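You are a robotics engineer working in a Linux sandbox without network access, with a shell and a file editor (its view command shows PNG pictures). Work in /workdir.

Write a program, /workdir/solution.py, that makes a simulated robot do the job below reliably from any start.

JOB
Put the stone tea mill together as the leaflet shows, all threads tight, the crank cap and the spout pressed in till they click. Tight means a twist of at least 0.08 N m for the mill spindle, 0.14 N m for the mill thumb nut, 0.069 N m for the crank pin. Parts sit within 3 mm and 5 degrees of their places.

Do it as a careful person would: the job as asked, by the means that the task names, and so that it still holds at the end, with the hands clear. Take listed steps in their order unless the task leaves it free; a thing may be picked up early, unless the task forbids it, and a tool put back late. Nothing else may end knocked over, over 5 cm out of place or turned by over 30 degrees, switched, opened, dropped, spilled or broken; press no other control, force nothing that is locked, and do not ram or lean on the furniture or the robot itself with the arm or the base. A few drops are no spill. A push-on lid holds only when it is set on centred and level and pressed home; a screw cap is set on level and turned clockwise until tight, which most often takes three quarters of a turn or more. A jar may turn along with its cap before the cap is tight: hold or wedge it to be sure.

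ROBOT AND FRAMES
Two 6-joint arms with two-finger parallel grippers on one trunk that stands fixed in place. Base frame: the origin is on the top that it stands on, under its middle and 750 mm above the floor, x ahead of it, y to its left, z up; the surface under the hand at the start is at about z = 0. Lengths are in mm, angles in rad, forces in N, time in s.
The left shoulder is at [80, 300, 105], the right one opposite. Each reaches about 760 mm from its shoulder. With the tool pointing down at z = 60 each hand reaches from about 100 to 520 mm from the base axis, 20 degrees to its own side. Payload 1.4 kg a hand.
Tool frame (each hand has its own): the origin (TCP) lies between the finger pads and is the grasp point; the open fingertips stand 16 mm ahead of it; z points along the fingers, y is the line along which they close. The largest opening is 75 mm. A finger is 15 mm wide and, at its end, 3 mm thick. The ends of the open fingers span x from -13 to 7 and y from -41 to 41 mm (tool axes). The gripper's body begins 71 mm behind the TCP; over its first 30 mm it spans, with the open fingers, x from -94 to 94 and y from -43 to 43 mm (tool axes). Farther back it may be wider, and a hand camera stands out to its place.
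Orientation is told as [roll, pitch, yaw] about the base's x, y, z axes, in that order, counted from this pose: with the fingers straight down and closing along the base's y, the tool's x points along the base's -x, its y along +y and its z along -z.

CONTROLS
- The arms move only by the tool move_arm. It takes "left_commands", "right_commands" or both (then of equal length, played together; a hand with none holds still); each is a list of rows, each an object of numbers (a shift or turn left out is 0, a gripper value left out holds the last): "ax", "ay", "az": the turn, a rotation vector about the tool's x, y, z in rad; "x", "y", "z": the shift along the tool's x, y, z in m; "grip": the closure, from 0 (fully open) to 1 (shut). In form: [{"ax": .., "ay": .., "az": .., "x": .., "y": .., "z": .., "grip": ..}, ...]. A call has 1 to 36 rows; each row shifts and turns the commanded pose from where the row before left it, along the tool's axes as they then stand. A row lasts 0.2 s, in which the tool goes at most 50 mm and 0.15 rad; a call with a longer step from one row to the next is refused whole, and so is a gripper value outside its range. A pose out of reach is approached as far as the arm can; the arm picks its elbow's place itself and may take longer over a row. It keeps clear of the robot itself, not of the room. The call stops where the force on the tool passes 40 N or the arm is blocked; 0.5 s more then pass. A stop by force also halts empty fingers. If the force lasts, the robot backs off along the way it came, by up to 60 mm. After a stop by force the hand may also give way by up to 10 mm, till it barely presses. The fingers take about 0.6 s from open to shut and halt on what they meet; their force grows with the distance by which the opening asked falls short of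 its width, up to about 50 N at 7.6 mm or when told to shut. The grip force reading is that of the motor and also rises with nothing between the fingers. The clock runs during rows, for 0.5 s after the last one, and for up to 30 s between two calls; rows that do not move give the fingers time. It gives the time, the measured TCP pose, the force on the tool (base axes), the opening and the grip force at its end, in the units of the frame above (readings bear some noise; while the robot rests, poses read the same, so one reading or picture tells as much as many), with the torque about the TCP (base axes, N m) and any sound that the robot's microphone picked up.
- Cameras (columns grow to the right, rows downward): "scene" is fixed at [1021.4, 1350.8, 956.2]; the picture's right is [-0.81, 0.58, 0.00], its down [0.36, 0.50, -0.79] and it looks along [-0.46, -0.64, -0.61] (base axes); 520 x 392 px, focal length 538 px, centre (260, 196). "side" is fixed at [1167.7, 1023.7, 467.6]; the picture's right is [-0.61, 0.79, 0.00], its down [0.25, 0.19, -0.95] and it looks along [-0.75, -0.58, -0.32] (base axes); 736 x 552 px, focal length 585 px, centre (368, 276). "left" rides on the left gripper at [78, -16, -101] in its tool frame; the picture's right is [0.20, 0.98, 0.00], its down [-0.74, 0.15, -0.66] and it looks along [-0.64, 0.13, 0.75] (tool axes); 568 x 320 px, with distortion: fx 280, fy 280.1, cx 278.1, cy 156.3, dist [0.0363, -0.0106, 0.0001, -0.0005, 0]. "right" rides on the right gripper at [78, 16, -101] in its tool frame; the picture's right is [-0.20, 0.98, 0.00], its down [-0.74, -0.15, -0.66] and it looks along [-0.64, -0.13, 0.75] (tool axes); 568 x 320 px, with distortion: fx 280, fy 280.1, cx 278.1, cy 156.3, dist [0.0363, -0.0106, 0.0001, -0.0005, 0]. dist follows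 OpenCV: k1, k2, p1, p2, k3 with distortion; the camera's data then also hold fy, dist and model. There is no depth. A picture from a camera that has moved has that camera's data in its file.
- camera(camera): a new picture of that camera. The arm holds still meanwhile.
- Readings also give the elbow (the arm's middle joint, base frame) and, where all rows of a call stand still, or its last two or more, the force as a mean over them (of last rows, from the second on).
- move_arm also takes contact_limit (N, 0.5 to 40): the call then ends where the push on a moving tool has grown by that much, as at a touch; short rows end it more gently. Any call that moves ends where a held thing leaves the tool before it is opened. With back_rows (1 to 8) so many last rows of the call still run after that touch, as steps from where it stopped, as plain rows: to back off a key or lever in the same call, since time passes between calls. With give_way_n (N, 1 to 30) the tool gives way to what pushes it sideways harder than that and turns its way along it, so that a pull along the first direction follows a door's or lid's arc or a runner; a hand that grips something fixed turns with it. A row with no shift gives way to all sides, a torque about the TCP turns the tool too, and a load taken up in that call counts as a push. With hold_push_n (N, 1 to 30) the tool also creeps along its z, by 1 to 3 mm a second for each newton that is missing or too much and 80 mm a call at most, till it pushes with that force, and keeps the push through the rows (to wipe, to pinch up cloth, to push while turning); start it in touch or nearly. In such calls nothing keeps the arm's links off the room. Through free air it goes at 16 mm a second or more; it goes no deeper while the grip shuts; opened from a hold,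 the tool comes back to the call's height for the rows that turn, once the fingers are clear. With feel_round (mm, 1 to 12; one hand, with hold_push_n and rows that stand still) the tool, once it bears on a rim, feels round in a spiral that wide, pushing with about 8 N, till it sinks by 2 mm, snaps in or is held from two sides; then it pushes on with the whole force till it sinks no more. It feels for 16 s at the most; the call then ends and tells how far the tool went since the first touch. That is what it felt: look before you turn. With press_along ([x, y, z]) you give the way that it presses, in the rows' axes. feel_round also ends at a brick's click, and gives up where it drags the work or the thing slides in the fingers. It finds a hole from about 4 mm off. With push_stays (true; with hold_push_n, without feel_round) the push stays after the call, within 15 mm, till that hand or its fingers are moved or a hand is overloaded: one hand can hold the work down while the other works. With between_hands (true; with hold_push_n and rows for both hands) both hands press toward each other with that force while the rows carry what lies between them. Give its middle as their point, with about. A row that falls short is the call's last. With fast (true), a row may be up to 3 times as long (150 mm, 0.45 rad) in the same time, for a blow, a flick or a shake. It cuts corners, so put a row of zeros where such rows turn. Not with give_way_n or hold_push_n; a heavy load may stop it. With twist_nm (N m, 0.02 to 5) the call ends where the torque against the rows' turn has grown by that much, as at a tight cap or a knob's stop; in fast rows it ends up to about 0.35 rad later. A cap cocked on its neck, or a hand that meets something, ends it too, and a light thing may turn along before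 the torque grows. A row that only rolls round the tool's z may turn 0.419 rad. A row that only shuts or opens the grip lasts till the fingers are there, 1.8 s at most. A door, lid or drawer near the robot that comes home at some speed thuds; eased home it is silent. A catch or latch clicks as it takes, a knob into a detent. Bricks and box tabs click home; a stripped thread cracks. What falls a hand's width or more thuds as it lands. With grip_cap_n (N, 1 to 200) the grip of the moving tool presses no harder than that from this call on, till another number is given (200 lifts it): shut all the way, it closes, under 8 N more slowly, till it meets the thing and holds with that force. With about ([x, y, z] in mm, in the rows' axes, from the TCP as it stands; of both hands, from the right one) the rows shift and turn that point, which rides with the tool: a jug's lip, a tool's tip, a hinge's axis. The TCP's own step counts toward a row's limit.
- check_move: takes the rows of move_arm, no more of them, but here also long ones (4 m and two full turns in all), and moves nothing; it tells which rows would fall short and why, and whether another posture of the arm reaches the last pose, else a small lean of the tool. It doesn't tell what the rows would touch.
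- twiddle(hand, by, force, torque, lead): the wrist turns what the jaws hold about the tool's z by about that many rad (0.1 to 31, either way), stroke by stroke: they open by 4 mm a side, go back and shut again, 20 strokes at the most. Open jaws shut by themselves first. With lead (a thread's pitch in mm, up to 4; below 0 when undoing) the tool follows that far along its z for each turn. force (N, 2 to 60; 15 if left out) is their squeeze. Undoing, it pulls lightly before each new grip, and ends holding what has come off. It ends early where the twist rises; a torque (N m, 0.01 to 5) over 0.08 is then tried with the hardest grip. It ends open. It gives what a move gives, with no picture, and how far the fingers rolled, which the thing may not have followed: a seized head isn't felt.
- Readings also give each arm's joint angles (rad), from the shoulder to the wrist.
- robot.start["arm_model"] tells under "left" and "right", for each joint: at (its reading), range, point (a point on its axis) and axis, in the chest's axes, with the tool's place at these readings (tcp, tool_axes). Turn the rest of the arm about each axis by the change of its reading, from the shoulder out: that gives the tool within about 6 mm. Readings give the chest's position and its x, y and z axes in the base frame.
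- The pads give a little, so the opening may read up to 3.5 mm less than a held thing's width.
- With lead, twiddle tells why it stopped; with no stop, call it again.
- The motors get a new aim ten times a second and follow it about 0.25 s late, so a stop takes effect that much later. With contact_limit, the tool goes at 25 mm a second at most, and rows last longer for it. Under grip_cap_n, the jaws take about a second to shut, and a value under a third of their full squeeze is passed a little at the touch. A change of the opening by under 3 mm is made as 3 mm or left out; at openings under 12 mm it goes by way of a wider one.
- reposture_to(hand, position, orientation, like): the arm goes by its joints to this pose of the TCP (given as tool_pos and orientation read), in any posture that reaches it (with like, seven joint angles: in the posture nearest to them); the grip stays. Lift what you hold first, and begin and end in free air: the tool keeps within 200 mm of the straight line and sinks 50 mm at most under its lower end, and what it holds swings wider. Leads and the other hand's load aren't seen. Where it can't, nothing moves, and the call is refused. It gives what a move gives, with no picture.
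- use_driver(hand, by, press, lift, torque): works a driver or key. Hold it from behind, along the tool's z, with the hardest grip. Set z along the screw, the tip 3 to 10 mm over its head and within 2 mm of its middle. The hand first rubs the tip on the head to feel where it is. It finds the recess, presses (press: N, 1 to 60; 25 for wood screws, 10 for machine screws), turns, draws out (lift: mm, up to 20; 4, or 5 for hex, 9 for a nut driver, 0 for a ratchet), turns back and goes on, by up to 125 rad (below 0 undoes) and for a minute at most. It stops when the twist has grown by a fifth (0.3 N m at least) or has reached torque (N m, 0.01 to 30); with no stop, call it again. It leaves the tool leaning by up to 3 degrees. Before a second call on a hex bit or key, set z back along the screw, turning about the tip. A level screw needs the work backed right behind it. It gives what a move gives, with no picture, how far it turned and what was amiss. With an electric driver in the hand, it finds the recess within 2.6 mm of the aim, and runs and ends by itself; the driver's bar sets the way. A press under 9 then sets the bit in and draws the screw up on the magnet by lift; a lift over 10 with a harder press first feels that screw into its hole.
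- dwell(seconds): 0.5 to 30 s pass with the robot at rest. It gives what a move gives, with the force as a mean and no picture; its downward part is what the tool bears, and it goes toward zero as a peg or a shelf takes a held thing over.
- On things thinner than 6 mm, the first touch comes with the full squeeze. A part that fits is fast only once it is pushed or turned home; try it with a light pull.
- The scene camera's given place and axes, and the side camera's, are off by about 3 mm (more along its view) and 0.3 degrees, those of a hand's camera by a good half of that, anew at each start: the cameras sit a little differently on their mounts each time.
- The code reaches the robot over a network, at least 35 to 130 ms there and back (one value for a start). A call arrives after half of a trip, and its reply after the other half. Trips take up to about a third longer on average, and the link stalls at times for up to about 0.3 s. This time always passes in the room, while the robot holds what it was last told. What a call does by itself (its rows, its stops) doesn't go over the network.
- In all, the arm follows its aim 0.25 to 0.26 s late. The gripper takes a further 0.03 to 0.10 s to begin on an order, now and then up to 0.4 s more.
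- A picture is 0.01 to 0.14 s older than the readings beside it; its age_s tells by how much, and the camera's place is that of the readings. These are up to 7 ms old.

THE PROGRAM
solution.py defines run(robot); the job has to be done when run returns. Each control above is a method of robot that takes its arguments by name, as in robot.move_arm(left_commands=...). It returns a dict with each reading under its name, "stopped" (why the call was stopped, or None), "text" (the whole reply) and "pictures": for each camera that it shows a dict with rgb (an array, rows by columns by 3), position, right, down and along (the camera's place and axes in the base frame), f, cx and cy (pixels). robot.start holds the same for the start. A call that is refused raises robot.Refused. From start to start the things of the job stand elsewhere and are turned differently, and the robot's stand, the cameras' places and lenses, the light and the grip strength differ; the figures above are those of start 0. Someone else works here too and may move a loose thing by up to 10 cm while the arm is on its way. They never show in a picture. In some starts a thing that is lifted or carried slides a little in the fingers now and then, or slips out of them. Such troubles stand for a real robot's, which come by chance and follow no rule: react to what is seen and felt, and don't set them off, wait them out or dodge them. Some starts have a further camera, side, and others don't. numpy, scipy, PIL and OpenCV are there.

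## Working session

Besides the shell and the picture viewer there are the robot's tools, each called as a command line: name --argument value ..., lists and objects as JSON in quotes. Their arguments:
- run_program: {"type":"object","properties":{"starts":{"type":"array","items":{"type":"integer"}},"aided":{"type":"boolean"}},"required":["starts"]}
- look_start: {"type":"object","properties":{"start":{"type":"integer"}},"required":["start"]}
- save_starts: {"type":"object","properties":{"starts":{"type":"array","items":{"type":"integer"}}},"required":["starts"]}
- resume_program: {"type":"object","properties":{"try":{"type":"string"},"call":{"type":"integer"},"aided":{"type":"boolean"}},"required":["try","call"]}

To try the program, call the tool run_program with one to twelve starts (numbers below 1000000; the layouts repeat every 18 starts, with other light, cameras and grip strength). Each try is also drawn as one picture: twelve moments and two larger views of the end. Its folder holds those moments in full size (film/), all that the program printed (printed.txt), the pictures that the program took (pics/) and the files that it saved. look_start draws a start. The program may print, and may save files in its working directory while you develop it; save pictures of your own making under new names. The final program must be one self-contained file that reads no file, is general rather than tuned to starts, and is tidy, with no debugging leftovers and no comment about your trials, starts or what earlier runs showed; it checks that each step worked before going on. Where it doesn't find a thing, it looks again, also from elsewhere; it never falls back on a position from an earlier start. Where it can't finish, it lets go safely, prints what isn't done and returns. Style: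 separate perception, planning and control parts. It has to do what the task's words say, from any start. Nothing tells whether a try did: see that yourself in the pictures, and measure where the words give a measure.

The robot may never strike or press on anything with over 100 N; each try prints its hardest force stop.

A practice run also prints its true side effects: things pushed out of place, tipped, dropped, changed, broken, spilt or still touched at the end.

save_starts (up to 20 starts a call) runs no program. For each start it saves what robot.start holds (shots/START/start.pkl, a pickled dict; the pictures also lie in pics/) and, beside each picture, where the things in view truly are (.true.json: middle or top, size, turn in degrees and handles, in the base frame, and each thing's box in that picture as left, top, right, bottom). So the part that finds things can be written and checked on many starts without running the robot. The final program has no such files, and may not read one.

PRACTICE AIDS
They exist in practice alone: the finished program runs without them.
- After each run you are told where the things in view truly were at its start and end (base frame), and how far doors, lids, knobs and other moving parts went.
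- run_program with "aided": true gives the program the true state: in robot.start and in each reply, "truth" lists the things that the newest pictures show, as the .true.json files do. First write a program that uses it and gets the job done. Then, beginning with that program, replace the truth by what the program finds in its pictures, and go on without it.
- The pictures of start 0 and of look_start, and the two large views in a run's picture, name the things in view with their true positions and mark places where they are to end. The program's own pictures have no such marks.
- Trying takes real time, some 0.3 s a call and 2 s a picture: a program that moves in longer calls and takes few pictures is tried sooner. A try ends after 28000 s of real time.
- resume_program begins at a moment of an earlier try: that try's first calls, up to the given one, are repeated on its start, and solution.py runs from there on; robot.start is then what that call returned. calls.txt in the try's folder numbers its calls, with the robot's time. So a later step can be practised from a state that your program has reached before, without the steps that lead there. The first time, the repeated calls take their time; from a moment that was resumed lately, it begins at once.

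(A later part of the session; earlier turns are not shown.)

```bash
cd /workdir; cat src/30_perception.py
```

```text
# ======================================================================================================
# Perception
# ======================================================================================================

class Filter:
    """One Gaussian over all that is uncertain: the arms' errors, the cameras' mounts, the things' poses."""

    def __init__(self):
        self.mean, self.cov = np.zeros(0), np.zeros((0, 0))

    def add(self, sigmas):
        block = slice(len(self.mean), len(self.mean) + len(sigmas))
        self.mean, self.cov = np.pad(self.mean, (0, len(sigmas))), np.pad(self.cov, (0, len(sigmas)))
        self.renew(block, sigmas)
        return block

    def renew(self, block, sigmas, rows=None):
        """Start a block anew, as the given combination of the present errors plus noise."""
        rows = np.zeros((len(sigmas), len(self.mean))) if rows is None else rows
        shared = rows @ self.cov
        self.mean[block] = 0
        self.cov[block, :], self.cov[:, block] = shared, shared.T
        self.cov[block, block] = shared @ rows.T + np.diag(np.square(sigmas))

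    def loosen(self, block, sigmas, keep=1.0):
        """Let a block fade by the factor keep and take on noise."""
        keep = np.broadcast_to(keep, len(sigmas))
        self.mean[block] *= keep
        self.cov[block, :] *= keep[:, None]
        self.cov[:, block] *= keep
        self.cov[block, block] += np.diag(np.square(sigmas))


def spread(across, along, tilt, yaw):
    """The sigmas of a pose's six errors."""
    return np.array([across, across, along, tilt, tilt, yaw], float)


class Frame:
    """Something with an uncertain pose, which rides on its parent (None: the table)."""

    def __init__(self, estimate):
        self.estimate, self.block = estimate, estimate.add(np.zeros(6))
        self.parent, self.nominal = None, None

    @property
    def local(self):
        return self.nominal @ nudge(self.estimate.mean[self.block])

    @property
    def pose(self):
        return self.local if self.parent is None else self.parent.pose @ self.local

    def slopes(self):
        """How the pose moves with each entry of the filter, as twists about the base's origin."""
        rows = np.zeros((6, len(self.estimate.mean))) if self.parent is None else self.parent.slopes()
        rows[:, self.block] += adjoint(self.pose)
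        return rows

    def put(self, parent, local, sigmas):
        self.parent, self.nominal = parent, local
        self.estimate.renew(self.block, sigmas)

    def hand_to(self, parent, sigmas):
        """Ride on another parent from now on, keeping what is known."""
        here, rows = self.pose, self.slopes() - (0 if parent is None else parent.slopes())
        self.parent, self.nominal = parent, here if parent is None else inverse(parent.pose) @ here
        self.estimate.renew(self.block, sigmas, adjoint(inverse(here)) @ rows)

    def loosen(self, sigmas, about=None, twist=None):
        """Allow for a chance move, and make a guessed one, along the own axes or those of a frame given in
        the parent's."""
        about = np.eye(4) if about is None else inverse(self.local) @ about
        root = adjoint(about) * sigmas
        self.estimate.cov[self.block, self.block] += root @ root.T
        if twist is not None:
            self.nominal = self.local @ about @ nudge(twist) @ inverse(about)
            self.estimate.mean[self.block] = 0

    def rides_on(self, other):
        """Whether it rides on another frame, or on any of a class of them."""
        return (other in (self.parent, type(self.parent))
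                or isinstance(self.parent, Frame) and self.parent.rides_on(other))


class Thing(Frame):
    """A rigid thing. One that is lost keeps its last pose, as an obstacle, until it is found again. Its haunts
    are the places on other things that are made for it, as pairs of a thing and a pose on it."""

    LOST, SIGHTED, SURE = range(3)

    def __init__(self, estimate, name, shape):
        super().__init__(estimate)
        self.name, self.shape, self.trust = name, shape, Thing.LOST
        self.handled, self.haunts = False, []
        self.corners = np.vstack([solid.corners for solid in shape])
        self.middle, self.size = ball_round(self.corners)
        self.outline = self.corners[ConvexHull(self.corners).vertices]

    @property
    def known(self):
        return self.nominal is not None and (not isinstance(self.parent, Thing) or self.parent.known)

    @property
    def lost(self):
        return self.trust == Thing.LOST or isinstance(self.parent, Thing) and self.parent.lost

    def distance(self, points):
        """How far each point lies outside the thing."""
        local = carry(inverse(self.pose), points)
        return np.min([solid.distance(local) for solid in self.shape], 0)


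class Tool:
    """Where a hand truly is: its reading, put right by the joints' offsets, sag and play, and the stand."""

    PLAY = np.array([0.002, 0.0015, 0.0015, 0.0015, 0.002, 0.003])
    parent = None

    def __init__(self, estimate, kinematics, reading):
        self.estimate, self.kinematics = estimate, kinematics
        self.stand = estimate.add(spread(5, 5, 0.008, 0.008))
        self.joints = estimate.add([0.03] * 6 + [0.02] * 3 + [0.006] * 3)
        self.play = estimate.add(self.PLAY)
        self.reading, self.angles = reading, kinematics.solve(reading)[0]
        self.load = 0.0

    def read(self, reading):
        angles = self.kinematics.solve(reading)[0]
        keep = 0.95 * np.exp(-np.abs(angles - self.angles) / 0.04)
        self.estimate.loosen(self.play, self.PLAY * np.sqrt(1 - keep ** 2), keep)
        self.reading, self.angles = reading, angles

    def _layout(self, angles):
        """The joints' twists, and how each joint's error follows from the filter's entries."""
        tool, points, axes = self.kinematics.forward(angles)
        levers = np.cross(tool[:3, 3] - points, -UP)
        sag = np.diag((levers * axes).sum(1) / 400)[:, 1:4]
        return tool, np.c_[np.cross(points, axes), axes].T, np.c_[np.eye(6), sag, sag * self.load]

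    def _error(self, angles):
        tool, _, mix = self._layout(angles)
        mean = self.estimate.mean
        bent = self.kinematics.forward(angles + mix @ mean[self.joints] + mean[self.play])[0]
        base = shift(*self.kinematics.base)
        return base @ nudge(mean[self.stand]) @ inverse(base) @ bent @ inverse(tool)

    @property
    def pose(self):
        return self._error(self.angles) @ self.reading

    def slopes(self):
        _, twists, mix = self._layout(self.angles)
        rows = np.zeros((6, len(self.estimate.mean)))
        rows[:, self.stand] = adjoint(shift(*self.kinematics.base))
        rows[:, self.joints], rows[:, self.play] = twists @ mix, twists
        return rows

    def angles_for(self, true_poses):
        """The true joint angles for many poses, and by how much their readings stay within the ranges."""
        mean, base = self.estimate.mean, shift(*self.kinematics.base)
        angles, stretch = self.kinematics.solve(base @ nudge(-mean[self.stand]) @ inverse(base) @ true_poses)
        readings = angles - mean[self.joints][:6] - np.r_[0, 0.7 * mean[self.joints][6:9], 0, 0]
        return angles, np.minimum(stretch, self.kinematics.margin(readings))

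    def reading_for(self, true_pose, rounds=3):
        """What the readings will be when the hand is truly at this pose."""
        reading = true_pose
        for _ in range(rounds):
            reading = inverse(self._error(self.kinematics.solve(reading)[0])) @ true_pose
        return reading


def picture_pose(picture):
    axes = np.array([picture["right"], picture["down"], picture["along"]], float).T
    return pose(Rotation.from_matrix(axes).as_matrix(), picture["position"])


class View:
    """A picture with its lens, the camera's frame and the hand in front of it, if any."""

    def __init__(self, picture, camera, hand=None):
        self.rgb = picture["rgb"]
        self.image = cv2.GaussianBlur(self.rgb.astype(np.float32), (0, 0), 0.7)
        self.size = np.array(self.rgb.shape[1::-1])
        self.focal = np.array([picture["f"], picture.get("fy", picture["f"])], float)
        self.centre = np.array([picture["cx"], picture["cy"]]) - 0.5
        self.lens = np.array(picture.get("dist", np.zeros(5)), float)
        self.camera, self.hand = camera, hand
        self._gradients = {}

    @cached_property
    def clear(self):
        """Which pixels the hand leaves free."""
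        pixels = np.mgrid[2:self.size[1]:4, 2:self.size[0]:4][::-1]
        hidden = np.zeros(pixels.shape[1:], np.uint8)
        if self.hand:
            mount = self.camera.local
            rays = self.rays(pixels.reshape(2, -1).T) @ mount[:3, :3].T
            hidden[:] = np.isfinite(cast([(self.hand, np.eye(4))], mount[:3, 3], rays)[0]).reshape(hidden.shape)
        return cv2.resize(cv2.dilate(hidden, np.ones((3, 3))), tuple(self.size), interpolation=cv2.INTER_NEAREST) == 0

    def pixels(self, camera, points):
        """Where points of the room show, with the camera at this pose."""
        return self.project((points - camera[:3, 3]) @ camera[:3, :3])

    def covers(self, camera, points, margin=3):
        """Which points of the room lie in the picture and not behind the hand."""
        pixels = self.pixels(camera, points)
        x, y = np.moveaxis(pixels.clip(0, self.size - 1).astype(int), -1, 0)
        return ((points - camera[:3, 3]) @ camera[:3, 2] > 50) & self.inside(pixels, margin) & self.clear[y, x]

    def sharpness(self, camera, points):
        """How many pixels a level millimetre spans at each point, with the camera at this pose; 0 where unseen."""
        rays = points - camera[:3, 3]
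        length = np.linalg.norm(rays, axis=1)
        steepness = np.maximum(-rays[:, 2] / length - 0.3, 0) / 0.7
        return self.focal[0] / length * np.sqrt(steepness) * self.covers(camera, points, 22)

    def gradients(self, level):
        """The colour gradients along x and y of the picture halved so many times."""
        if level not in self._gradients:
            image = self.image
            for _ in range(level):
                image = cv2.pyrDown(image)
            self._gradients[level] = [cv2.Sobel(image, cv2.CV_32F, *order, scale=1 / 8) for order in ((1, 0), (0, 1))]
        return self._gradients[level]

    def project(self, points):
        """The pixels of points given in the camera's frame."""
        x, y = np.moveaxis(points[..., :2] / np.maximum(points[..., 2:], 1.0), -1, 0)
        k1, k2, p1, p2, k3 = self.lens
        r2 = np.minimum(x * x + y * y, 2.5)
        gain = 1 + r2 * (k1 + r2 * (k2 + r2 * k3))
        bent = x * gain + 2 * p1 * x * y + p2 * (r2 + 2 * x * x), y * gain + p1 * (r2 + 2 * y * y) + 2 * p2 * x * y
        return np.stack(bent, -1) * self.focal + self.centre

    def rays(self, pixels):
        """The directions of pixels in the camera's frame."""
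        matrix = np.array([[self.focal[0], 0, self.centre[0]], [0, self.focal[1], self.centre[1]], [0, 0, 1]])
        flat = cv2.undistortPoints(np.array(pixels, float).reshape(-1, 1, 2), matrix, self.lens)[:, 0]
        return np.c_[flat, np.ones(len(flat))]

    def inside(self, pixels, margin=3):
        return ((pixels > margin) & (pixels < self.size - 1 - margin)).all(-1)

    def read(self, pixels):
        """The colours at a 2-D array of pixels."""
        pixels = pixels.astype(np.float32)
        return cv2.remap(self.image, pixels[..., 0], pixels[..., 1], cv2.INTER_LINEAR,
                         borderMode=cv2.BORDER_REPLICATE)


def cast(bodies, eye, rays):
    """For each ray: how far it gets among the (shape, pose) bodies, the colour it meets and the body's number."""
    reach, owner = np.full(len(rays), np.inf), np.full(len(rays), -1)
    colour, squares = np.tile(np.array(TABLE, float), (len(rays), 1)), (rays ** 2).sum(1)
    for number, (shape, frame) in enumerate(bodies):
        local_eye, local_rays = carry(inverse(frame), eye), rays @ frame[:3, :3]
        for solid in shape:
            apart = solid.middle - local_eye
            near = np.flatnonzero(apart @ apart - (local_rays @ apart) ** 2 / squares < solid.size ** 2)
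            if len(near):
                t, met = solid.hit(local_eye, local_rays[near])
                nearer = t < reach[near]
                near = near[nearer]
                reach[near], colour[near], owner[near] = t[nearer], met[nearer], number
    return reach, colour, owner


class Edges:
    """The points at which a shape should show edges in a view, and the step in colour expected at each."""

    def __init__(self, view, camera, shape, frame, bodies, mask=None, spacing=5.0):
        """bodies holds all that stands in the view, the shape too; mask is a body that only hides."""
        eye, to_camera = camera[:3, 3], inverse(camera)
        step = spacing * max(np.linalg.norm(frame[:3, 3] - eye), 100) / view.focal[0]
        step = min(step, max(step / 2, max(solid.size for solid in shape) / 10))
        local_eye = carry(inverse(frame), eye)
        curves = [(*curve, solid.shiny) for solid in shape for curve in solid.curves(local_eye, step)]
        counts = [len(curve[0]) for curve in curves]
        points = carry(frame, np.vstack([curve[0] for curve in curves]))
        seen = carry(to_camera, points)
        pixels = view.project(seen)
        index = np.flatnonzero((seen[:, 2] > 20) & view.inside(pixels))
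        points, pixels = points[index], pixels[index]
        tangents = np.vstack([curve[1] for curve in curves])[index] @ frame[:3, :3].T

        rays = points - eye
        length = np.linalg.norm(rays, axis=1, keepdims=True)
        across = unit(np.cross(rays, tangents))
        aside = across * 1.2 * length / view.focal[0]
        bodies = bodies + ([mask] if mask else [])
        reach, colour, owner = cast(bodies, eye, np.vstack([rays, rays + aside, rays - aside]))
        reach, colour, owner = reach.reshape(3, -1), np.sqrt(colour).reshape(3, -1, 3), owner.reshape(3, -1)
        change = colour[1] - colour[2]
        good = (reach[0] > 1 - 2 / length[:, 0]) & (np.linalg.norm(change, axis=1) > 1)
        if mask:
            good &= (owner != len(bodies) - 1).all(0)

        normals = unit(view.project(carry(to_camera, points + 0.5 * tangents)) - pixels) @ [[0, 1], [-1, 0]]
        scale = ((view.project(carry(to_camera, points + 0.1 * across)) - pixels) * normals).sum(1)[:, None] / 0.1
        pull = across * np.abs(scale)
        self.points, self.pixels, self.normals = points[good], pixels[good], (normals * np.sign(scale))[good]
        self.slopes = np.c_[pull, np.cross(points, pull)][good]
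        self.change = unit(change)[good]
        self.curve = np.repeat(np.arange(len(curves)), counts)[index][good]
        shiny = np.repeat([curve[2] for curve in curves], counts)[index]
        self.doubt = np.maximum(0.5 * shiny, 0.25 * (owner[1] != owner[2]))[good]

    def __len__(self):
        return len(self.pixels)

    def measure(self, view, sigma, offset=(0, 0)):
        """How far along its normal each edge truly lies, and how clearly it shows (0 to 1)."""
        half = np.ceil(min(2.5 * sigma + 1, 10))
        steps = np.arange(-half - 1, half + 1.01, 0.5)
        line = (self.pixels + offset)[:, None] + steps[:, None] * self.normals[:, None]
        along = (self.normals @ [[0, 1], [-1, 0]])[:, None]
        colours = sum(view.read(line + a * along) for a in (-1.2, 0, 1.2)) / 3
        change = colours[:, 2:] - colours[:, :-2]
        agreed, size = np.einsum("nmc,nc->nm", change, self.change), np.linalg.norm(change, axis=2)
        strength = np.maximum(np.where(agreed > 0, (agreed + size) / 2, 0), size * self.doubt[:, None])
        before, middle, after = strength[:, :-2], strength[:, 1:-1], strength[:, 2:]
        peaks = np.where((middle > before) & (middle >= after) & (middle > 3), middle, 0)
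        places = steps[2:-2] + 0.25 * (before - after) / np.minimum(before - 2 * middle + after, -1e-6) * (peaks > 0)
        best = np.arange(len(self)), (np.tanh(peaks / 25) / (1 + (places / (2 * sigma)) ** 2)).argmax(1)
        return places[best], np.tanh(peaks[best] / 15)

    def information(self, misses, weights):
        """The normal equations for the shape's twist; each curve may lie a little off as a whole."""
        weighted = self.slopes * weights[:, None]
        matrix, vector = weighted.T @ self.slopes, weighted.T @ misses
        for curve in np.unique(self.curve):
            own = self.curve == curve
            total, slope = weights[own].sum() + 1 / 0.25 ** 2, weighted[own].sum(0)
            matrix -= np.outer(slope, slope) / total
            vector -= slope * (weights[own] @ misses[own]) / total
        return matrix, vector

    def scores(self, view, radius, most=120, level=0):
        """How well the edges match the (halved) picture at each shift of up to radius of its pixels."""
        gradients = view.gradients(level)
        total = np.zeros((2 * radius + 1, 2 * radius + 1), np.float32)
        chosen = np.linspace(0, len(self) - 1, min(most, len(self))).astype(int)
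        for i in chosen:
            low = np.round(self.pixels[i] / 2 ** level).astype(int) - radius
            (x0, y0), (x1, y1) = np.maximum(low, 0), np.minimum(low + 2 * radius + 1, gradients[0].shape[1::-1])
            gx, gy = (g[y0:y1, x0:x1] @ self.change[i].astype(np.float32) for g in gradients)
            nx, ny = self.normals[i].tolist()
            across = nx * gx + ny * gy
            strength = np.maximum(across, -self.doubt[i] * across) - np.abs(ny * gx - nx * gy)
            total[y0 - low[1]:y1 - low[1], x0 - low[0]:x1 - low[0]] += np.tanh(np.maximum(strength, 0) / 8)
        return total / len(chosen)


class Scene:
    """The things on the table, and their fitting to pictures."""

    FLOOR = spread(0.1, 0.1, 0.002, 0.002)

    def __init__(self):
        self.estimate = Filter()
        self.things = {name: Thing(self.estimate, name, shape) for name, shape in SHAPES.items()}
        self["crank"].put(self["runner stone"], np.eye(4), np.zeros(6))
        for name, place in PEGS.items():
            self[name].haunts.append((self["peg board"], shift(*place)))
            self[name].put(*self[name].haunts[0], spread(0.4, 0.1, 0.005, 0))
        for name in ("crank", *PEGS):
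            self[name].trust = Thing.SURE

    def __getitem__(self, name):
        return self.things[name]

    @property
    def known(self):
        return [thing for thing in self.things.values() if thing.known]

    @property
    def found(self):
        return [thing for thing in self.things.values() if not thing.lost]

    def family(self, thing):
        """A thing and all that rides on it."""
        return [thing] + [other for other in self.things.values() if other.rides_on(thing) and other.trust]

    @property
    def state(self):
        frames = [(thing, thing.parent, thing.nominal, thing.trust) for thing in self.things.values()]
        return self.estimate.mean.copy(), self.estimate.cov.copy(), frames

    @state.setter
    def state(self, state):
        self.estimate.mean, self.estimate.cov = state[0].copy(), state[1].copy()
        for thing, *values in state[2]:
            thing.parent, thing.nominal, thing.trust = values

    def in_view(self, view):
        to_camera, things = inverse(view.camera.pose), []
        slopes = view.size / 2 / view.focal
        for thing in self.found:
            seen = carry(to_camera @ thing.pose, thing.middle)
            if np.all(np.abs(seen[:2]) - slopes * seen[2] < thing.size * np.hypot(1, slopes)):
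                things.append(thing)
        return things

    def open_to(self, eye, points, but=(), tolerance=25):
        """Which points no thing hides from the eye."""
        rays = points - eye
        reach = cast([(thing.shape, thing.pose) for thing in self.found if thing not in but], eye, rays)[0]
        return reach > 1 - tolerance / np.linalg.norm(rays, axis=1)

    def ground(self, places):
        """The height of what lies at each place, and which thing that is (None: the table)."""
        eye, things = 1e5 * UP, [thing for thing in self.found if not thing.rides_on(Tool)]
        reach, _, owner = cast([(thing.shape, thing.pose) for thing in things], eye, places * (1, 1, 0) - eye)
        return eye[2] * (1 - np.minimum(reach, 1)), [(things + [None])[number] for number in owner]

    def edges(self, view, things, spacing=5.0):
        camera = view.camera.pose
        bodies = {thing: (thing.shape, thing.pose) for thing in self.in_view(view) + things}
        mask = view.hand and (view.hand, view.camera.parent.pose)
        return {thing: Edges(view, camera, *bodies[thing], list(bodies.values()), mask, spacing) for thing in things}

    def observe(self, view, things, least=0.4, near=False):
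        """Fit things to a picture. Return the share of matched edges of those that showed enough of them;
        the estimate takes in only the things whose share is at least as asked. near: they lie within a few
        pixels of where they are drawn."""
        estimate, shares = self.estimate, {}
        prior = estimate.mean.copy()
        edges = {thing: e for thing, e in self.edges(view, things).items() if len(e) >= 12}
        starts = {thing: (np.zeros(2), 2.5) if near else self._first_guess(view, thing, e)
                  for thing, e in edges.items()}
        while edges:
            cov, found = self._fit(view, edges, starts, prior)
            shares.update(found)
            worst = min(found, key=found.get)
            if found[worst] >= least:
                estimate.cov = cov
                break
            estimate.mean = prior.copy()
            del edges[worst]
        return shares

    def choose(self, view, things, guesses, least):
        """Fit things as they are, and unless that fits well also after each guess at how they moved, which has
        to fit clearly better. Keep the best fit if its share is at least as asked, and return that share;
        1 if the picture doesn't show them."""
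        before = best = self.state
        top = 0.0
        for guess in [None, *guesses]:
            if guess:
                guess()
            shares = list(self.observe(view, things, 0).values()) or [0 if guess else 1]
            if np.mean(shares) - 0.1 * bool(guess) > top:
                top, best = np.mean(shares) - 0.1 * bool(guess), self.state
            self.state = before
            if top > 0.75:
                break
        if top >= least:
            self.state = best
        return top

    def _first_guess(self, view, thing, edges):
        """A thing's likely shift in the picture, and how many pixels its edges may be off from there."""
        slopes = edges.slopes @ (thing.slopes() - view.camera.slopes())
        sigma = np.sqrt(np.percentile(((slopes @ self.estimate.cov) * slopes).sum(1), 85))
        if sigma < 2:
            return np.zeros(2), max(sigma, 0.8)
        radius = int(min(3 * sigma, 70))
        scores = cv2.GaussianBlur(edges.scores(view, radius), (0, 0), 1.0 if sigma < 8 else 1.5)
        grid = np.mgrid[-radius:radius + 1, -radius:radius + 1]
        scores *= 1 - 0.02 * (grid ** 2).sum(0) / sigma ** 2
        best = np.unravel_index(scores.argmax(), scores.shape)
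        return np.array(best[::-1], float) - radius, min(1 + sigma / 5, 3.0)

    def _fit(self, view, edges, starts, prior):
        """An iterated Kalman update. It moves the mean and returns the new covariance and the shares."""
        estimate, things = self.estimate, list(edges)
        rounds = 6 if max(sigma for _, sigma in starts.values()) > 1.5 else 4
        for step in range(rounds):
            edges = self.edges(view, things) if step else edges
            size, shares = 6 * len(things), {}
            matrix, floor, vector = np.zeros((size, size)), np.zeros((size, size)), np.zeros(size)
            for number, thing in enumerate(things):
                offset, sigma = starts[thing]
                offset, sigma = offset * (step == 0), sigma * (0.45 / sigma) ** (step / (rounds - 1))
                if len(edges[thing]) < 6:
                    shares[thing] = 0.0
                    continue
                misses, clarity = edges[thing].measure(view, sigma, offset)
                weights = clarity / (sigma ** 2 + misses ** 2)
                own = slice(6 * number, 6 * number + 6)
                matrix[own, own], vector[own] = edges[thing].information(misses + edges[thing].normals @ offset,
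                                                                         weights)
                root = adjoint(thing.pose) * self.FLOOR
                floor[own, own] = root @ root.T
                shares[thing] = float(np.mean((clarity > 0) & (np.abs(misses) < 0.9)))
            camera = view.camera.slopes()
            rows = np.vstack([thing.slopes() - camera for thing in things])
            shared = estimate.cov @ rows.T
            gain = shared @ np.linalg.inv(np.eye(size) + matrix @ (rows @ shared + floor))
            estimate.mean = prior + gain @ (vector + matrix @ rows @ (estimate.mean - prior))
        cov = estimate.cov - gain @ matrix @ shared.T
        return (cov + cov.T) / 2, shares
```

```bash
cd /workdir; cat src/35_finding.py src/50_control.py
```

```text
def tint(colours):
    """Redness, greenness and brightness, on a scale on which the exposure is a mere shift."""
    red, green, blue = np.moveaxis(np.log(np.asarray(colours, np.float32) + 10), -1, 0)
    return np.stack([red - blue, green - (red + blue) / 2, (red + green + blue) / 3], -1)


def likeness(colours, wanted):
    wanted = tint(wanted)
    misses = (tint(colours) - wanted) / (0.25 * np.abs(wanted) * (1, 0.6, 0) + (0.1, 0.03, 0.35))
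    return 1 / (1 + (misses ** 2).sum(-1) / 6) ** 2


class Finder:
    """Finds things anywhere in a picture: patches of their colour are tried with their edges."""

    LARGE = (("leaflet",), ("mill base",), ("peg board",), ("paper cup", "other paper cup"))
    LEVELS = (0, 10, 17.4, 68.2, 100, 131.1)
    YAWS = np.arange(-180, 180, 15) * DEG
    CELLS = np.moveaxis(np.mgrid[80:500:5.0, -800:800:5.0, :1][..., 0], 0, -1)
    LIKELY, CERTAIN = 0.5, 0.68

    def __init__(self, scene, fixtures):
        self.scene, self.fixtures, self.scores = scene, np.array(fixtures), {}
        self.stands = list(fixtures)
        self.dark, self.sightings = np.zeros((2, *self.CELLS.shape[:2]), np.float32)

    def scan(self, view):
        """Fit the things that are sure to a picture, and search it for all others, the large ones first."""
        scene = self.scene
        scene.observe(view, [thing for thing in scene.in_view(view)
                             if thing.trust == Thing.SURE and not thing.rides_on(Tool)], 0.5)
        small = [name for name in PATCHES if name not in sum(self.LARGE, ())]
        for names in (*self.LARGE, small):
            things = [scene[name] for name in names]
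            for thing in things:
                if thing.trust == Thing.LOST:
                    self._try_haunts(view, thing)
            self._search(view, [thing for thing in things if thing.trust < Thing.SURE])
        if scene["crank"].trust < Thing.SURE and not scene["crank"].lost:
            self._find_crank(view)
        self._note_gaps(view)
        self.stands += [point[:2] for thing in scene.found if thing.trust == Thing.SURE and not thing.parent
                        for point in carry(thing.pose, thing.outline[thing.outline[:, 2] < 5])]

    def on_table(self, places):
        """Which places lie among those on which something has been seen to stand."""
        return Delaunay(self.stands).find_simplex(places[:, :2]) >= 0

    def flaws(self, places):
        """How likely the table is, round each place, to have a gap that a small part could fall into."""
        flaws = cv2.blur((self.dark + 0.05) / (self.sightings + 0.5), (17, 17))
        rows, columns = np.round((places - self.CELLS[0, 0])[:, :2] / 5).astype(int).T
        return flaws[rows.clip(0, len(flaws) - 1), columns.clip(0, flaws.shape[1] - 1)]

    def _note_gaps(self, view):
        camera = view.camera.pose
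        shown = view.covers(camera, self.CELLS)
        shown[shown] = self.scene.open_to(camera[:3, 3], self.CELLS[shown], tolerance=3)
        brightness = (40 * tint(view.read(view.pixels(camera, self.CELLS)))[..., 2]).astype(np.uint8)
        self.dark += shown & (brightness + 16.0 < cv2.medianBlur(brightness, 15))
        self.sightings += shown

    def _try_haunts(self, view, thing):
        before = self.scene.state
        for host, local in thing.haunts:
            if not host.lost:
                thing.put(host, local, spread(1, 2, 0.02, 0.03 * (thing.name in TURNED)))
                thing.trust = Thing.SURE
                if self.shown(view, thing) > 0.5 and self._sharp(view, thing):
                    share = self.scene.observe(view, [thing], 0).get(thing, 0)
                    if share * self._colour_fit(view, thing) ** 0.2 > self.LIKELY:
                        return
                self.scene.state = before

    def _find_crank(self, view):
        """Try the runner at every turn."""
        scene, runner, crank = self.scene, self.scene["runner stone"], self.scene["crank"]
        before, fits = scene.state, []
        for swing in np.arange(-180, 180, 10) * DEG:
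            runner.loosen(spread(0, 0, 0, 0.05), twist=np.r_[0, 0, 0, 0, 0, swing])
            if self.shown(view, crank) > 0.4:
                shares = scene.observe(view, scene.family(crank), 0)
                fits.append((np.mean(list(shares.values()) or [0]), scene.state))
            scene.state = before
        share, state = max(fits, key=lambda fit: fit[0], default=(0, before))
        if share >= self.CERTAIN and self._sharp(view, runner):
            scene.state, crank.trust = state, Thing.SURE

    def _search(self, view, things):
        """Let the things compete for the places at which the picture shows one of them. A thing that was
        sighted before keeps its pose, unless the picture shows it better or shows that it isn't there."""
        former = {thing: thing.pose for thing in things if thing.trust}
        sharp = [thing for thing in former if self._sharp(view, thing)]
        expected = [thing for thing in sharp if self.shown(view, thing) > 0.9]
        for thing in things:
            thing.trust = Thing.LOST
        claims = [(0, thing, None) for thing in former if thing not in expected]
        for thing in things:
            for score, frame in self._matches(view, thing, former.get(thing)):
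                stays = thing in former and separation(former[thing], frame)[0] < 50
                better = (thing not in former or thing in expected or score > self.scores.get(thing, 0)
                          or stays and thing in sharp and score >= self.CERTAIN)
                if better or stays:
                    claims.append((score + 0.01 * (thing in former) * (1 if stays else -1), thing,
                                   frame if better else None))
        for _, thing, frame in sorted(claims, key=lambda claim: -claim[0]):
            if thing.trust == Thing.LOST and self._vacant(thing, thing.pose if frame is None else frame):
                thing.trust = Thing.SIGHTED
                if frame is not None:
                    self.scores[thing] = self._adopt(view, thing, frame)
                    if self.scores[thing] >= self.CERTAIN and self._sharp(view, thing):
                        thing.trust = Thing.SURE

    def _adopt(self, view, thing, frame):
        """Take a thing to be at this pose and fit it there. Return how well the picture bears that out."""
        support = self.scene.ground(frame[None, :3, 3])[1][0] if frame[2, 3] > 1 else None
        thing.put(None, frame, spread(20, 0.3, 0.002, 0.1 * (thing.name in TURNED)))
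        thing.trust, family = Thing.SIGHTED, self.scene.family(thing)
        shares = self.scene.observe(view, [thing], 0, near=True)
        if len(family) > 1:
            shares.update(self.scene.observe(view, family, 0, near=True))
        if support:
            thing.hand_to(support, np.zeros(6))
        if thing not in shares or self.shown(view, thing) < 0.6:
            return 0.0
        riders = np.mean([shares.get(rider, 0.3) for rider in family[1:] or family])
        return (shares[thing] + riders) / 2 * self._colour_fit(view, thing) ** min(0.3, 12 / thing.size)

    def shown(self, view, thing):
        """The share of a thing that lies open in the picture."""
        camera, points = view.camera.pose, carry(thing.pose, (3 * thing.corners + thing.middle) / 4)
        return np.mean(view.covers(camera, points)
                       & self.scene.open_to(camera[:3, 3], points, self.scene.family(thing)))

    @staticmethod
    def _sharp(view, thing):
        scale = view.focal[0] / np.linalg.norm(carry(thing.pose, thing.middle) - view.camera.pose[:3, 3])
        return scale > 0.6 or scale * thing.size > 35

    @staticmethod
    def _colour_fit(view, thing):
        colour, middle, radius = PATCHES[thing.name]
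        points = carry(thing.pose, np.mgrid[-3:4, -3:4, -1:2].reshape(3, -1).T * radius / 4 + middle)
        camera = view.camera.pose
        fits = likeness(view.read(view.pixels(camera, points[None]))[0], colour)[view.covers(camera, points)]
        return np.percentile(fits, 65) if len(fits) else 0.0

    def _vacant(self, thing, frame):
        points = carry(frame, 0.6 * thing.corners + 0.4 * thing.middle)
        return (np.linalg.norm(frame[:2, 3] - self.fixtures, axis=1).min() > 70
                and all(other.distance(points).min() > -3 for other in self.scene.found))

    def _patches(self, view, thing):
        """Where in the room the picture shows a patch of a thing's colour, the clearest first."""
        colour, (_, _, height), radius = PATCHES[thing.name]
        step, camera = max(radius / (8 if thing.name in CORES else 4), 3), view.camera.pose
        grid = np.mgrid[-60 - radius:700 + radius:step, -1050:1050:step, height:height + 1]
        grid = np.moveaxis(grid[..., 0], 0, -1)
        colours, covered = view.read(view.pixels(camera, grid)), view.covers(camera, grid)
        responses = []
        for wanted, size in [(colour, radius)] + ([CORES[thing.name]] if thing.name in CORES else []):
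            like = (likeness(colours, wanted) * covered).astype(np.float32)
            inner, outer = (cv2.GaussianBlur(like, (0, 0), width * size / step) for width in (0.55, 1.4))
            responses.append(np.maximum(inner - 0.8 * outer, 0))
        response = np.prod(responses, 0) ** (1 / len(responses))
        peaks = (response == cv2.dilate(response, np.ones((5, 5)))) & (response > 0.06)
        eye, levels = camera[:3, 3], np.array(self.LEVELS if thing.handled else [0])
        rays = grid[peaks][np.argsort(-response[peaks])[:40], None] - eye
        places = (eye + rays * (1 - levels / (eye[2] - height))[:, None]).reshape(-1, 3)
        borne = np.abs(self.scene.ground(places)[0] + height - places[:, 2]) < 2
        return places[borne & self.scene.open_to(eye, places, tolerance=radius)]

    def _slide(self, view, thing, frame, size, reach):
        """Slide a thing's edges over the picture, shrunk till the thing's radius is some size pixels, by up to
        reach times that radius. Return the best score and the pose that goes with it."""
        camera, middle = view.camera.pose, carry(frame, thing.middle)
        radius = thing.size * view.focal[0] / np.linalg.norm(middle - camera[:3, 3])
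        level = max(0, round(np.log2(radius / size)))
        shape = thing.shape + (SHAPES["crank"] if thing.name == "runner stone" else [])
        edges = Edges(view, camera, shape, frame, [(shape, frame)], spacing=2.5 * 2 ** level)
        if len(edges) < 12:
            return 0.0, frame
        reach = int(reach * radius / 2 ** level) + 2
        scores = cv2.GaussianBlur(edges.scores(view, reach, 70, level), (0, 0), 0.6)
        offset = (np.array(np.unravel_index(scores.argmax(), scores.shape))[::-1] - reach) * 2 ** level
        ray = camera[:3, :3] @ view.rays(view.pixels(camera, middle) + offset)[0]
        return scores.max(), shift(*camera[:3, 3] + ray * (middle[2] - camera[2, 3]) / ray[2] - middle) @ frame

    def _matches(self, view, thing, former):
        """Poses at which the picture shows the thing, with their scores."""
        turned, patch = thing.name in TURNED, np.array(PATCHES[thing.name][1])
        frames = [upright(*place, yaw) @ shift(*-patch) for place in self._patches(view, thing)[:5 if turned else 10]
                  for yaw in (self.YAWS if turned else [0])] + [former] * (former is not None)
        rough = sorted((self._slide(view, thing, frame, 16, 0.6) for frame in frames), key=lambda match: -match[0])
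        before, matches = self.scene.state, []
        for frame in itertools.islice((frame for score, frame in rough if score and self._vacant(thing, frame)), 4):
            frame = max((self._slide(view, thing, frame @ upright(yaw=yaw * DEG), 40, 0.1)
                         for yaw in ((-7, -3.5, 0, 3.5, 7) if turned else [0])), key=lambda match: match[0])[1]
            matches.append((self._adopt(view, thing, frame), frame))
            self.scene.state = before
        return [match for match in matches if match[0] >= self.LIKELY]
# ======================================================================================================
# Control
# ======================================================================================================

class Arm:
    """One arm. Goals are true poses; the commands and readings behind them stay in here."""

    STIFFNESS = np.array([80, 80, 80, 10, 10, 10]) * 1000.0

    def __init__(self, robot, side, scene):
        self.robot, self.side = robot, side
        self.lift, self.lift_point, self.clicked = 0.0, PAD, False
        self.reply, self.aim, self.failures = robot.start, None, []
        self.kinematics = Kinematics(robot.start, side)
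        self.command = self._reading()
        self.tool = Tool(scene.estimate, self.kinematics, self.command)
        self.mount, self.pictures = inverse(self.command) @ picture_pose(robot.start["pictures"][side]), 1
        self.camera = Frame(scene.estimate)
        self.camera.put(self.tool, self.mount, spread(1.5, 1.8, 0.004, 0.004))
        self.lens = View(robot.start["pictures"][side], self.camera, hand_shape(FULL_GAP))
        self.fingers = Thing(scene.estimate, "fingers", finger_shape(FULL_GAP))
        self.fingers.put(self.tool, np.eye(4), spread(0.2, 0.3, 0, 0))

    def sense(self, name):
        return np.array(self.reply[f"{self.side}_{name}"], float)

    def _reading(self):
        return pose(Rotation.from_euler("xyz", self.sense("orientation")).as_matrix() @ DOWN, self.sense("tool_pos"))

    @property
    def pose(self):
        return self.tool.pose

    @property
    def gap(self):
        return float(self.sense("finger_gap"))

    def spans(self, width):
        """Whether the fingers stand as they would on a thing of this width."""
        return abs(self.gap + 1 - width) < 4

    def view(self):
        picture = self.robot.camera(camera=self.side)["pictures"][self.side]
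        self.pictures += 1
        self.mount = blend(self.mount, inverse(self._reading()) @ picture_pose(picture), 1 / self.pictures)
        self.tool.read(picture_pose(picture) @ inverse(self.mount))
        return View(picture, self.camera, hand_shape(self.gap))

    def _rows(self, commands):
        rows = []
        for before, after in zip([self.command] + commands, commands):
            step = inverse(before) @ after
            values = np.r_[step[:3, 3] / 1000, turn_vector(step[:3, :3])]
            rows.append(dict(zip(("x", "y", "z", "ax", "ay", "az"), values.tolist())))
        return rows

    def attempt(self, commands, gaps=None, **options):
        """Send commanded poses, with finger openings by row number. Return why it stopped early, or None."""
        for first in range(0, len(commands), 36):
            batch = commands[first:first + 36]
            rows = self._rows(batch)
            for number, gap in (gaps or {}).items():
                if first <= number < first + 36:
                    rows[number - first]["grip"] = float(np.clip(1 - gap / FULL_GAP, 0, 1))
            self.reply = self.robot.move_arm(**{f"{self.side}_commands": rows}, **options)
            self.tool.read(self._reading())
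            self.command = batch[-1]
            self.clicked |= bool(re.search(r"heard:.*(click|snap)", self.reply["text"]))
            if self.reply["stopped"] or "out of reach" in self.reply["text"]:
                self.command, self.lift = self.tool.reading, 0.0
                return self.reply["stopped"] or "stopped: out of reach"
        return None

    def play(self, commands, gaps=None, **options):
        why = self.attempt(commands, gaps, **options)
        if why:
            raise (Trouble if "left the tool" in why else Blocked)(f"the {self.side} arm {why}")

    def allows(self, commands):
        """Whether the robot would follow these commands all the way."""
        some = [commands[k] for k in np.unique(np.linspace(0, len(commands) - 1, 30).round().astype(int))]
        try:
            return "fall short" not in self.robot.check_move(**{f"{self.side}_commands": self._rows(some)})["text"]
        except self.robot.Refused:
            return True

    def open(self, gap):
        self.play([self.command], {0: gap})

    def close(self, force):
        self.play([self.command], {0: 0.0}, grip_cap_n=force)

    def _yield(self, angles, lift):
        """By how much the commands have to lead the joints for the hand to bear an upward force."""
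        tool, points, axes = self.kinematics.forward(angles)
        return (np.cross(carry(tool, self.lift_point) - points, lift * UP) * axes).sum(1) / self.STIFFNESS

    def bearing(self, lift, point=None):
        """Commands by which the hand, where it is, takes up a weight (below 0: presses down) at a tool point."""
        angles = self.kinematics.solve(self.command)[0] - self._yield(self.tool.angles, self.lift)
        self.lift, self.lift_point = lift, self.lift_point if point is None else point
        return straight(self.command, self.kinematics.forward(angles + self._yield(self.tool.angles, lift))[0], 8)

    def joint_path(self, stops):
        """Commands that pass the true poses, with the joints turning evenly in between."""
        angles = self.kinematics.solve(np.array([self.command] + [self.tool.reading_for(stop) for stop in stops]))[0]
        angles[1:] += [self._yield(row, self.lift) for row in angles[1:]]
        commands = []
        for a, b in zip(angles, angles[1:]):
            count = int(np.ceil(np.abs(b - a).max() / 0.14))
            while count:
                shares = np.r_[0, np.arange(count + 1) + 0.5, count + 1] / (count + 1)
                poses = [self.kinematics.forward(a + share * (b - a))[0] for share in shares]
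                excess = max(max(length / 42, swing / 0.13) for length, swing in map(separation, poses, poses[1:]))
                if excess <= 1:
                    commands += poses[1:] if np.abs(b - a).max() > 0.005 else []
                    break
                count = int(np.ceil(count * excess))
        return commands or [self.command]

    def command_for(self, goal):
        """The command that brings the hand to a true pose, if the arm lags behind it as it does now."""
        reading, wanted = self.tool.reading, self.tool.reading_for(goal)
        return pose(wanted[:3, :3] @ reading[:3, :3].T @ self.command[:3, :3],
                    self.command[:3, 3] + wanted[:3, 3] - reading[:3, 3])

    def go(self, goal, step=20.0, **options):
        """Move straight to a pose."""
        self.play(straight(self.command, self.command_for(goal), step), **options)

    def slide(self, offset, step=10.0, **options):
        self.play(straight(self.command, shift(*offset) @ self.command, step), **options)

    def settle(self, goal, point, across, along, tries=3):
        """Nudge the hand until a point of the tool is where it would be at the goal."""
        for _ in range(tries):
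            miss = carry(goal, point) - carry(self.pose, point)
            if np.hypot(*miss[:2]) < across and abs(miss[2]) < along:
                break
            self.slide(miss * (1, 1, abs(miss[2]) > along))
```

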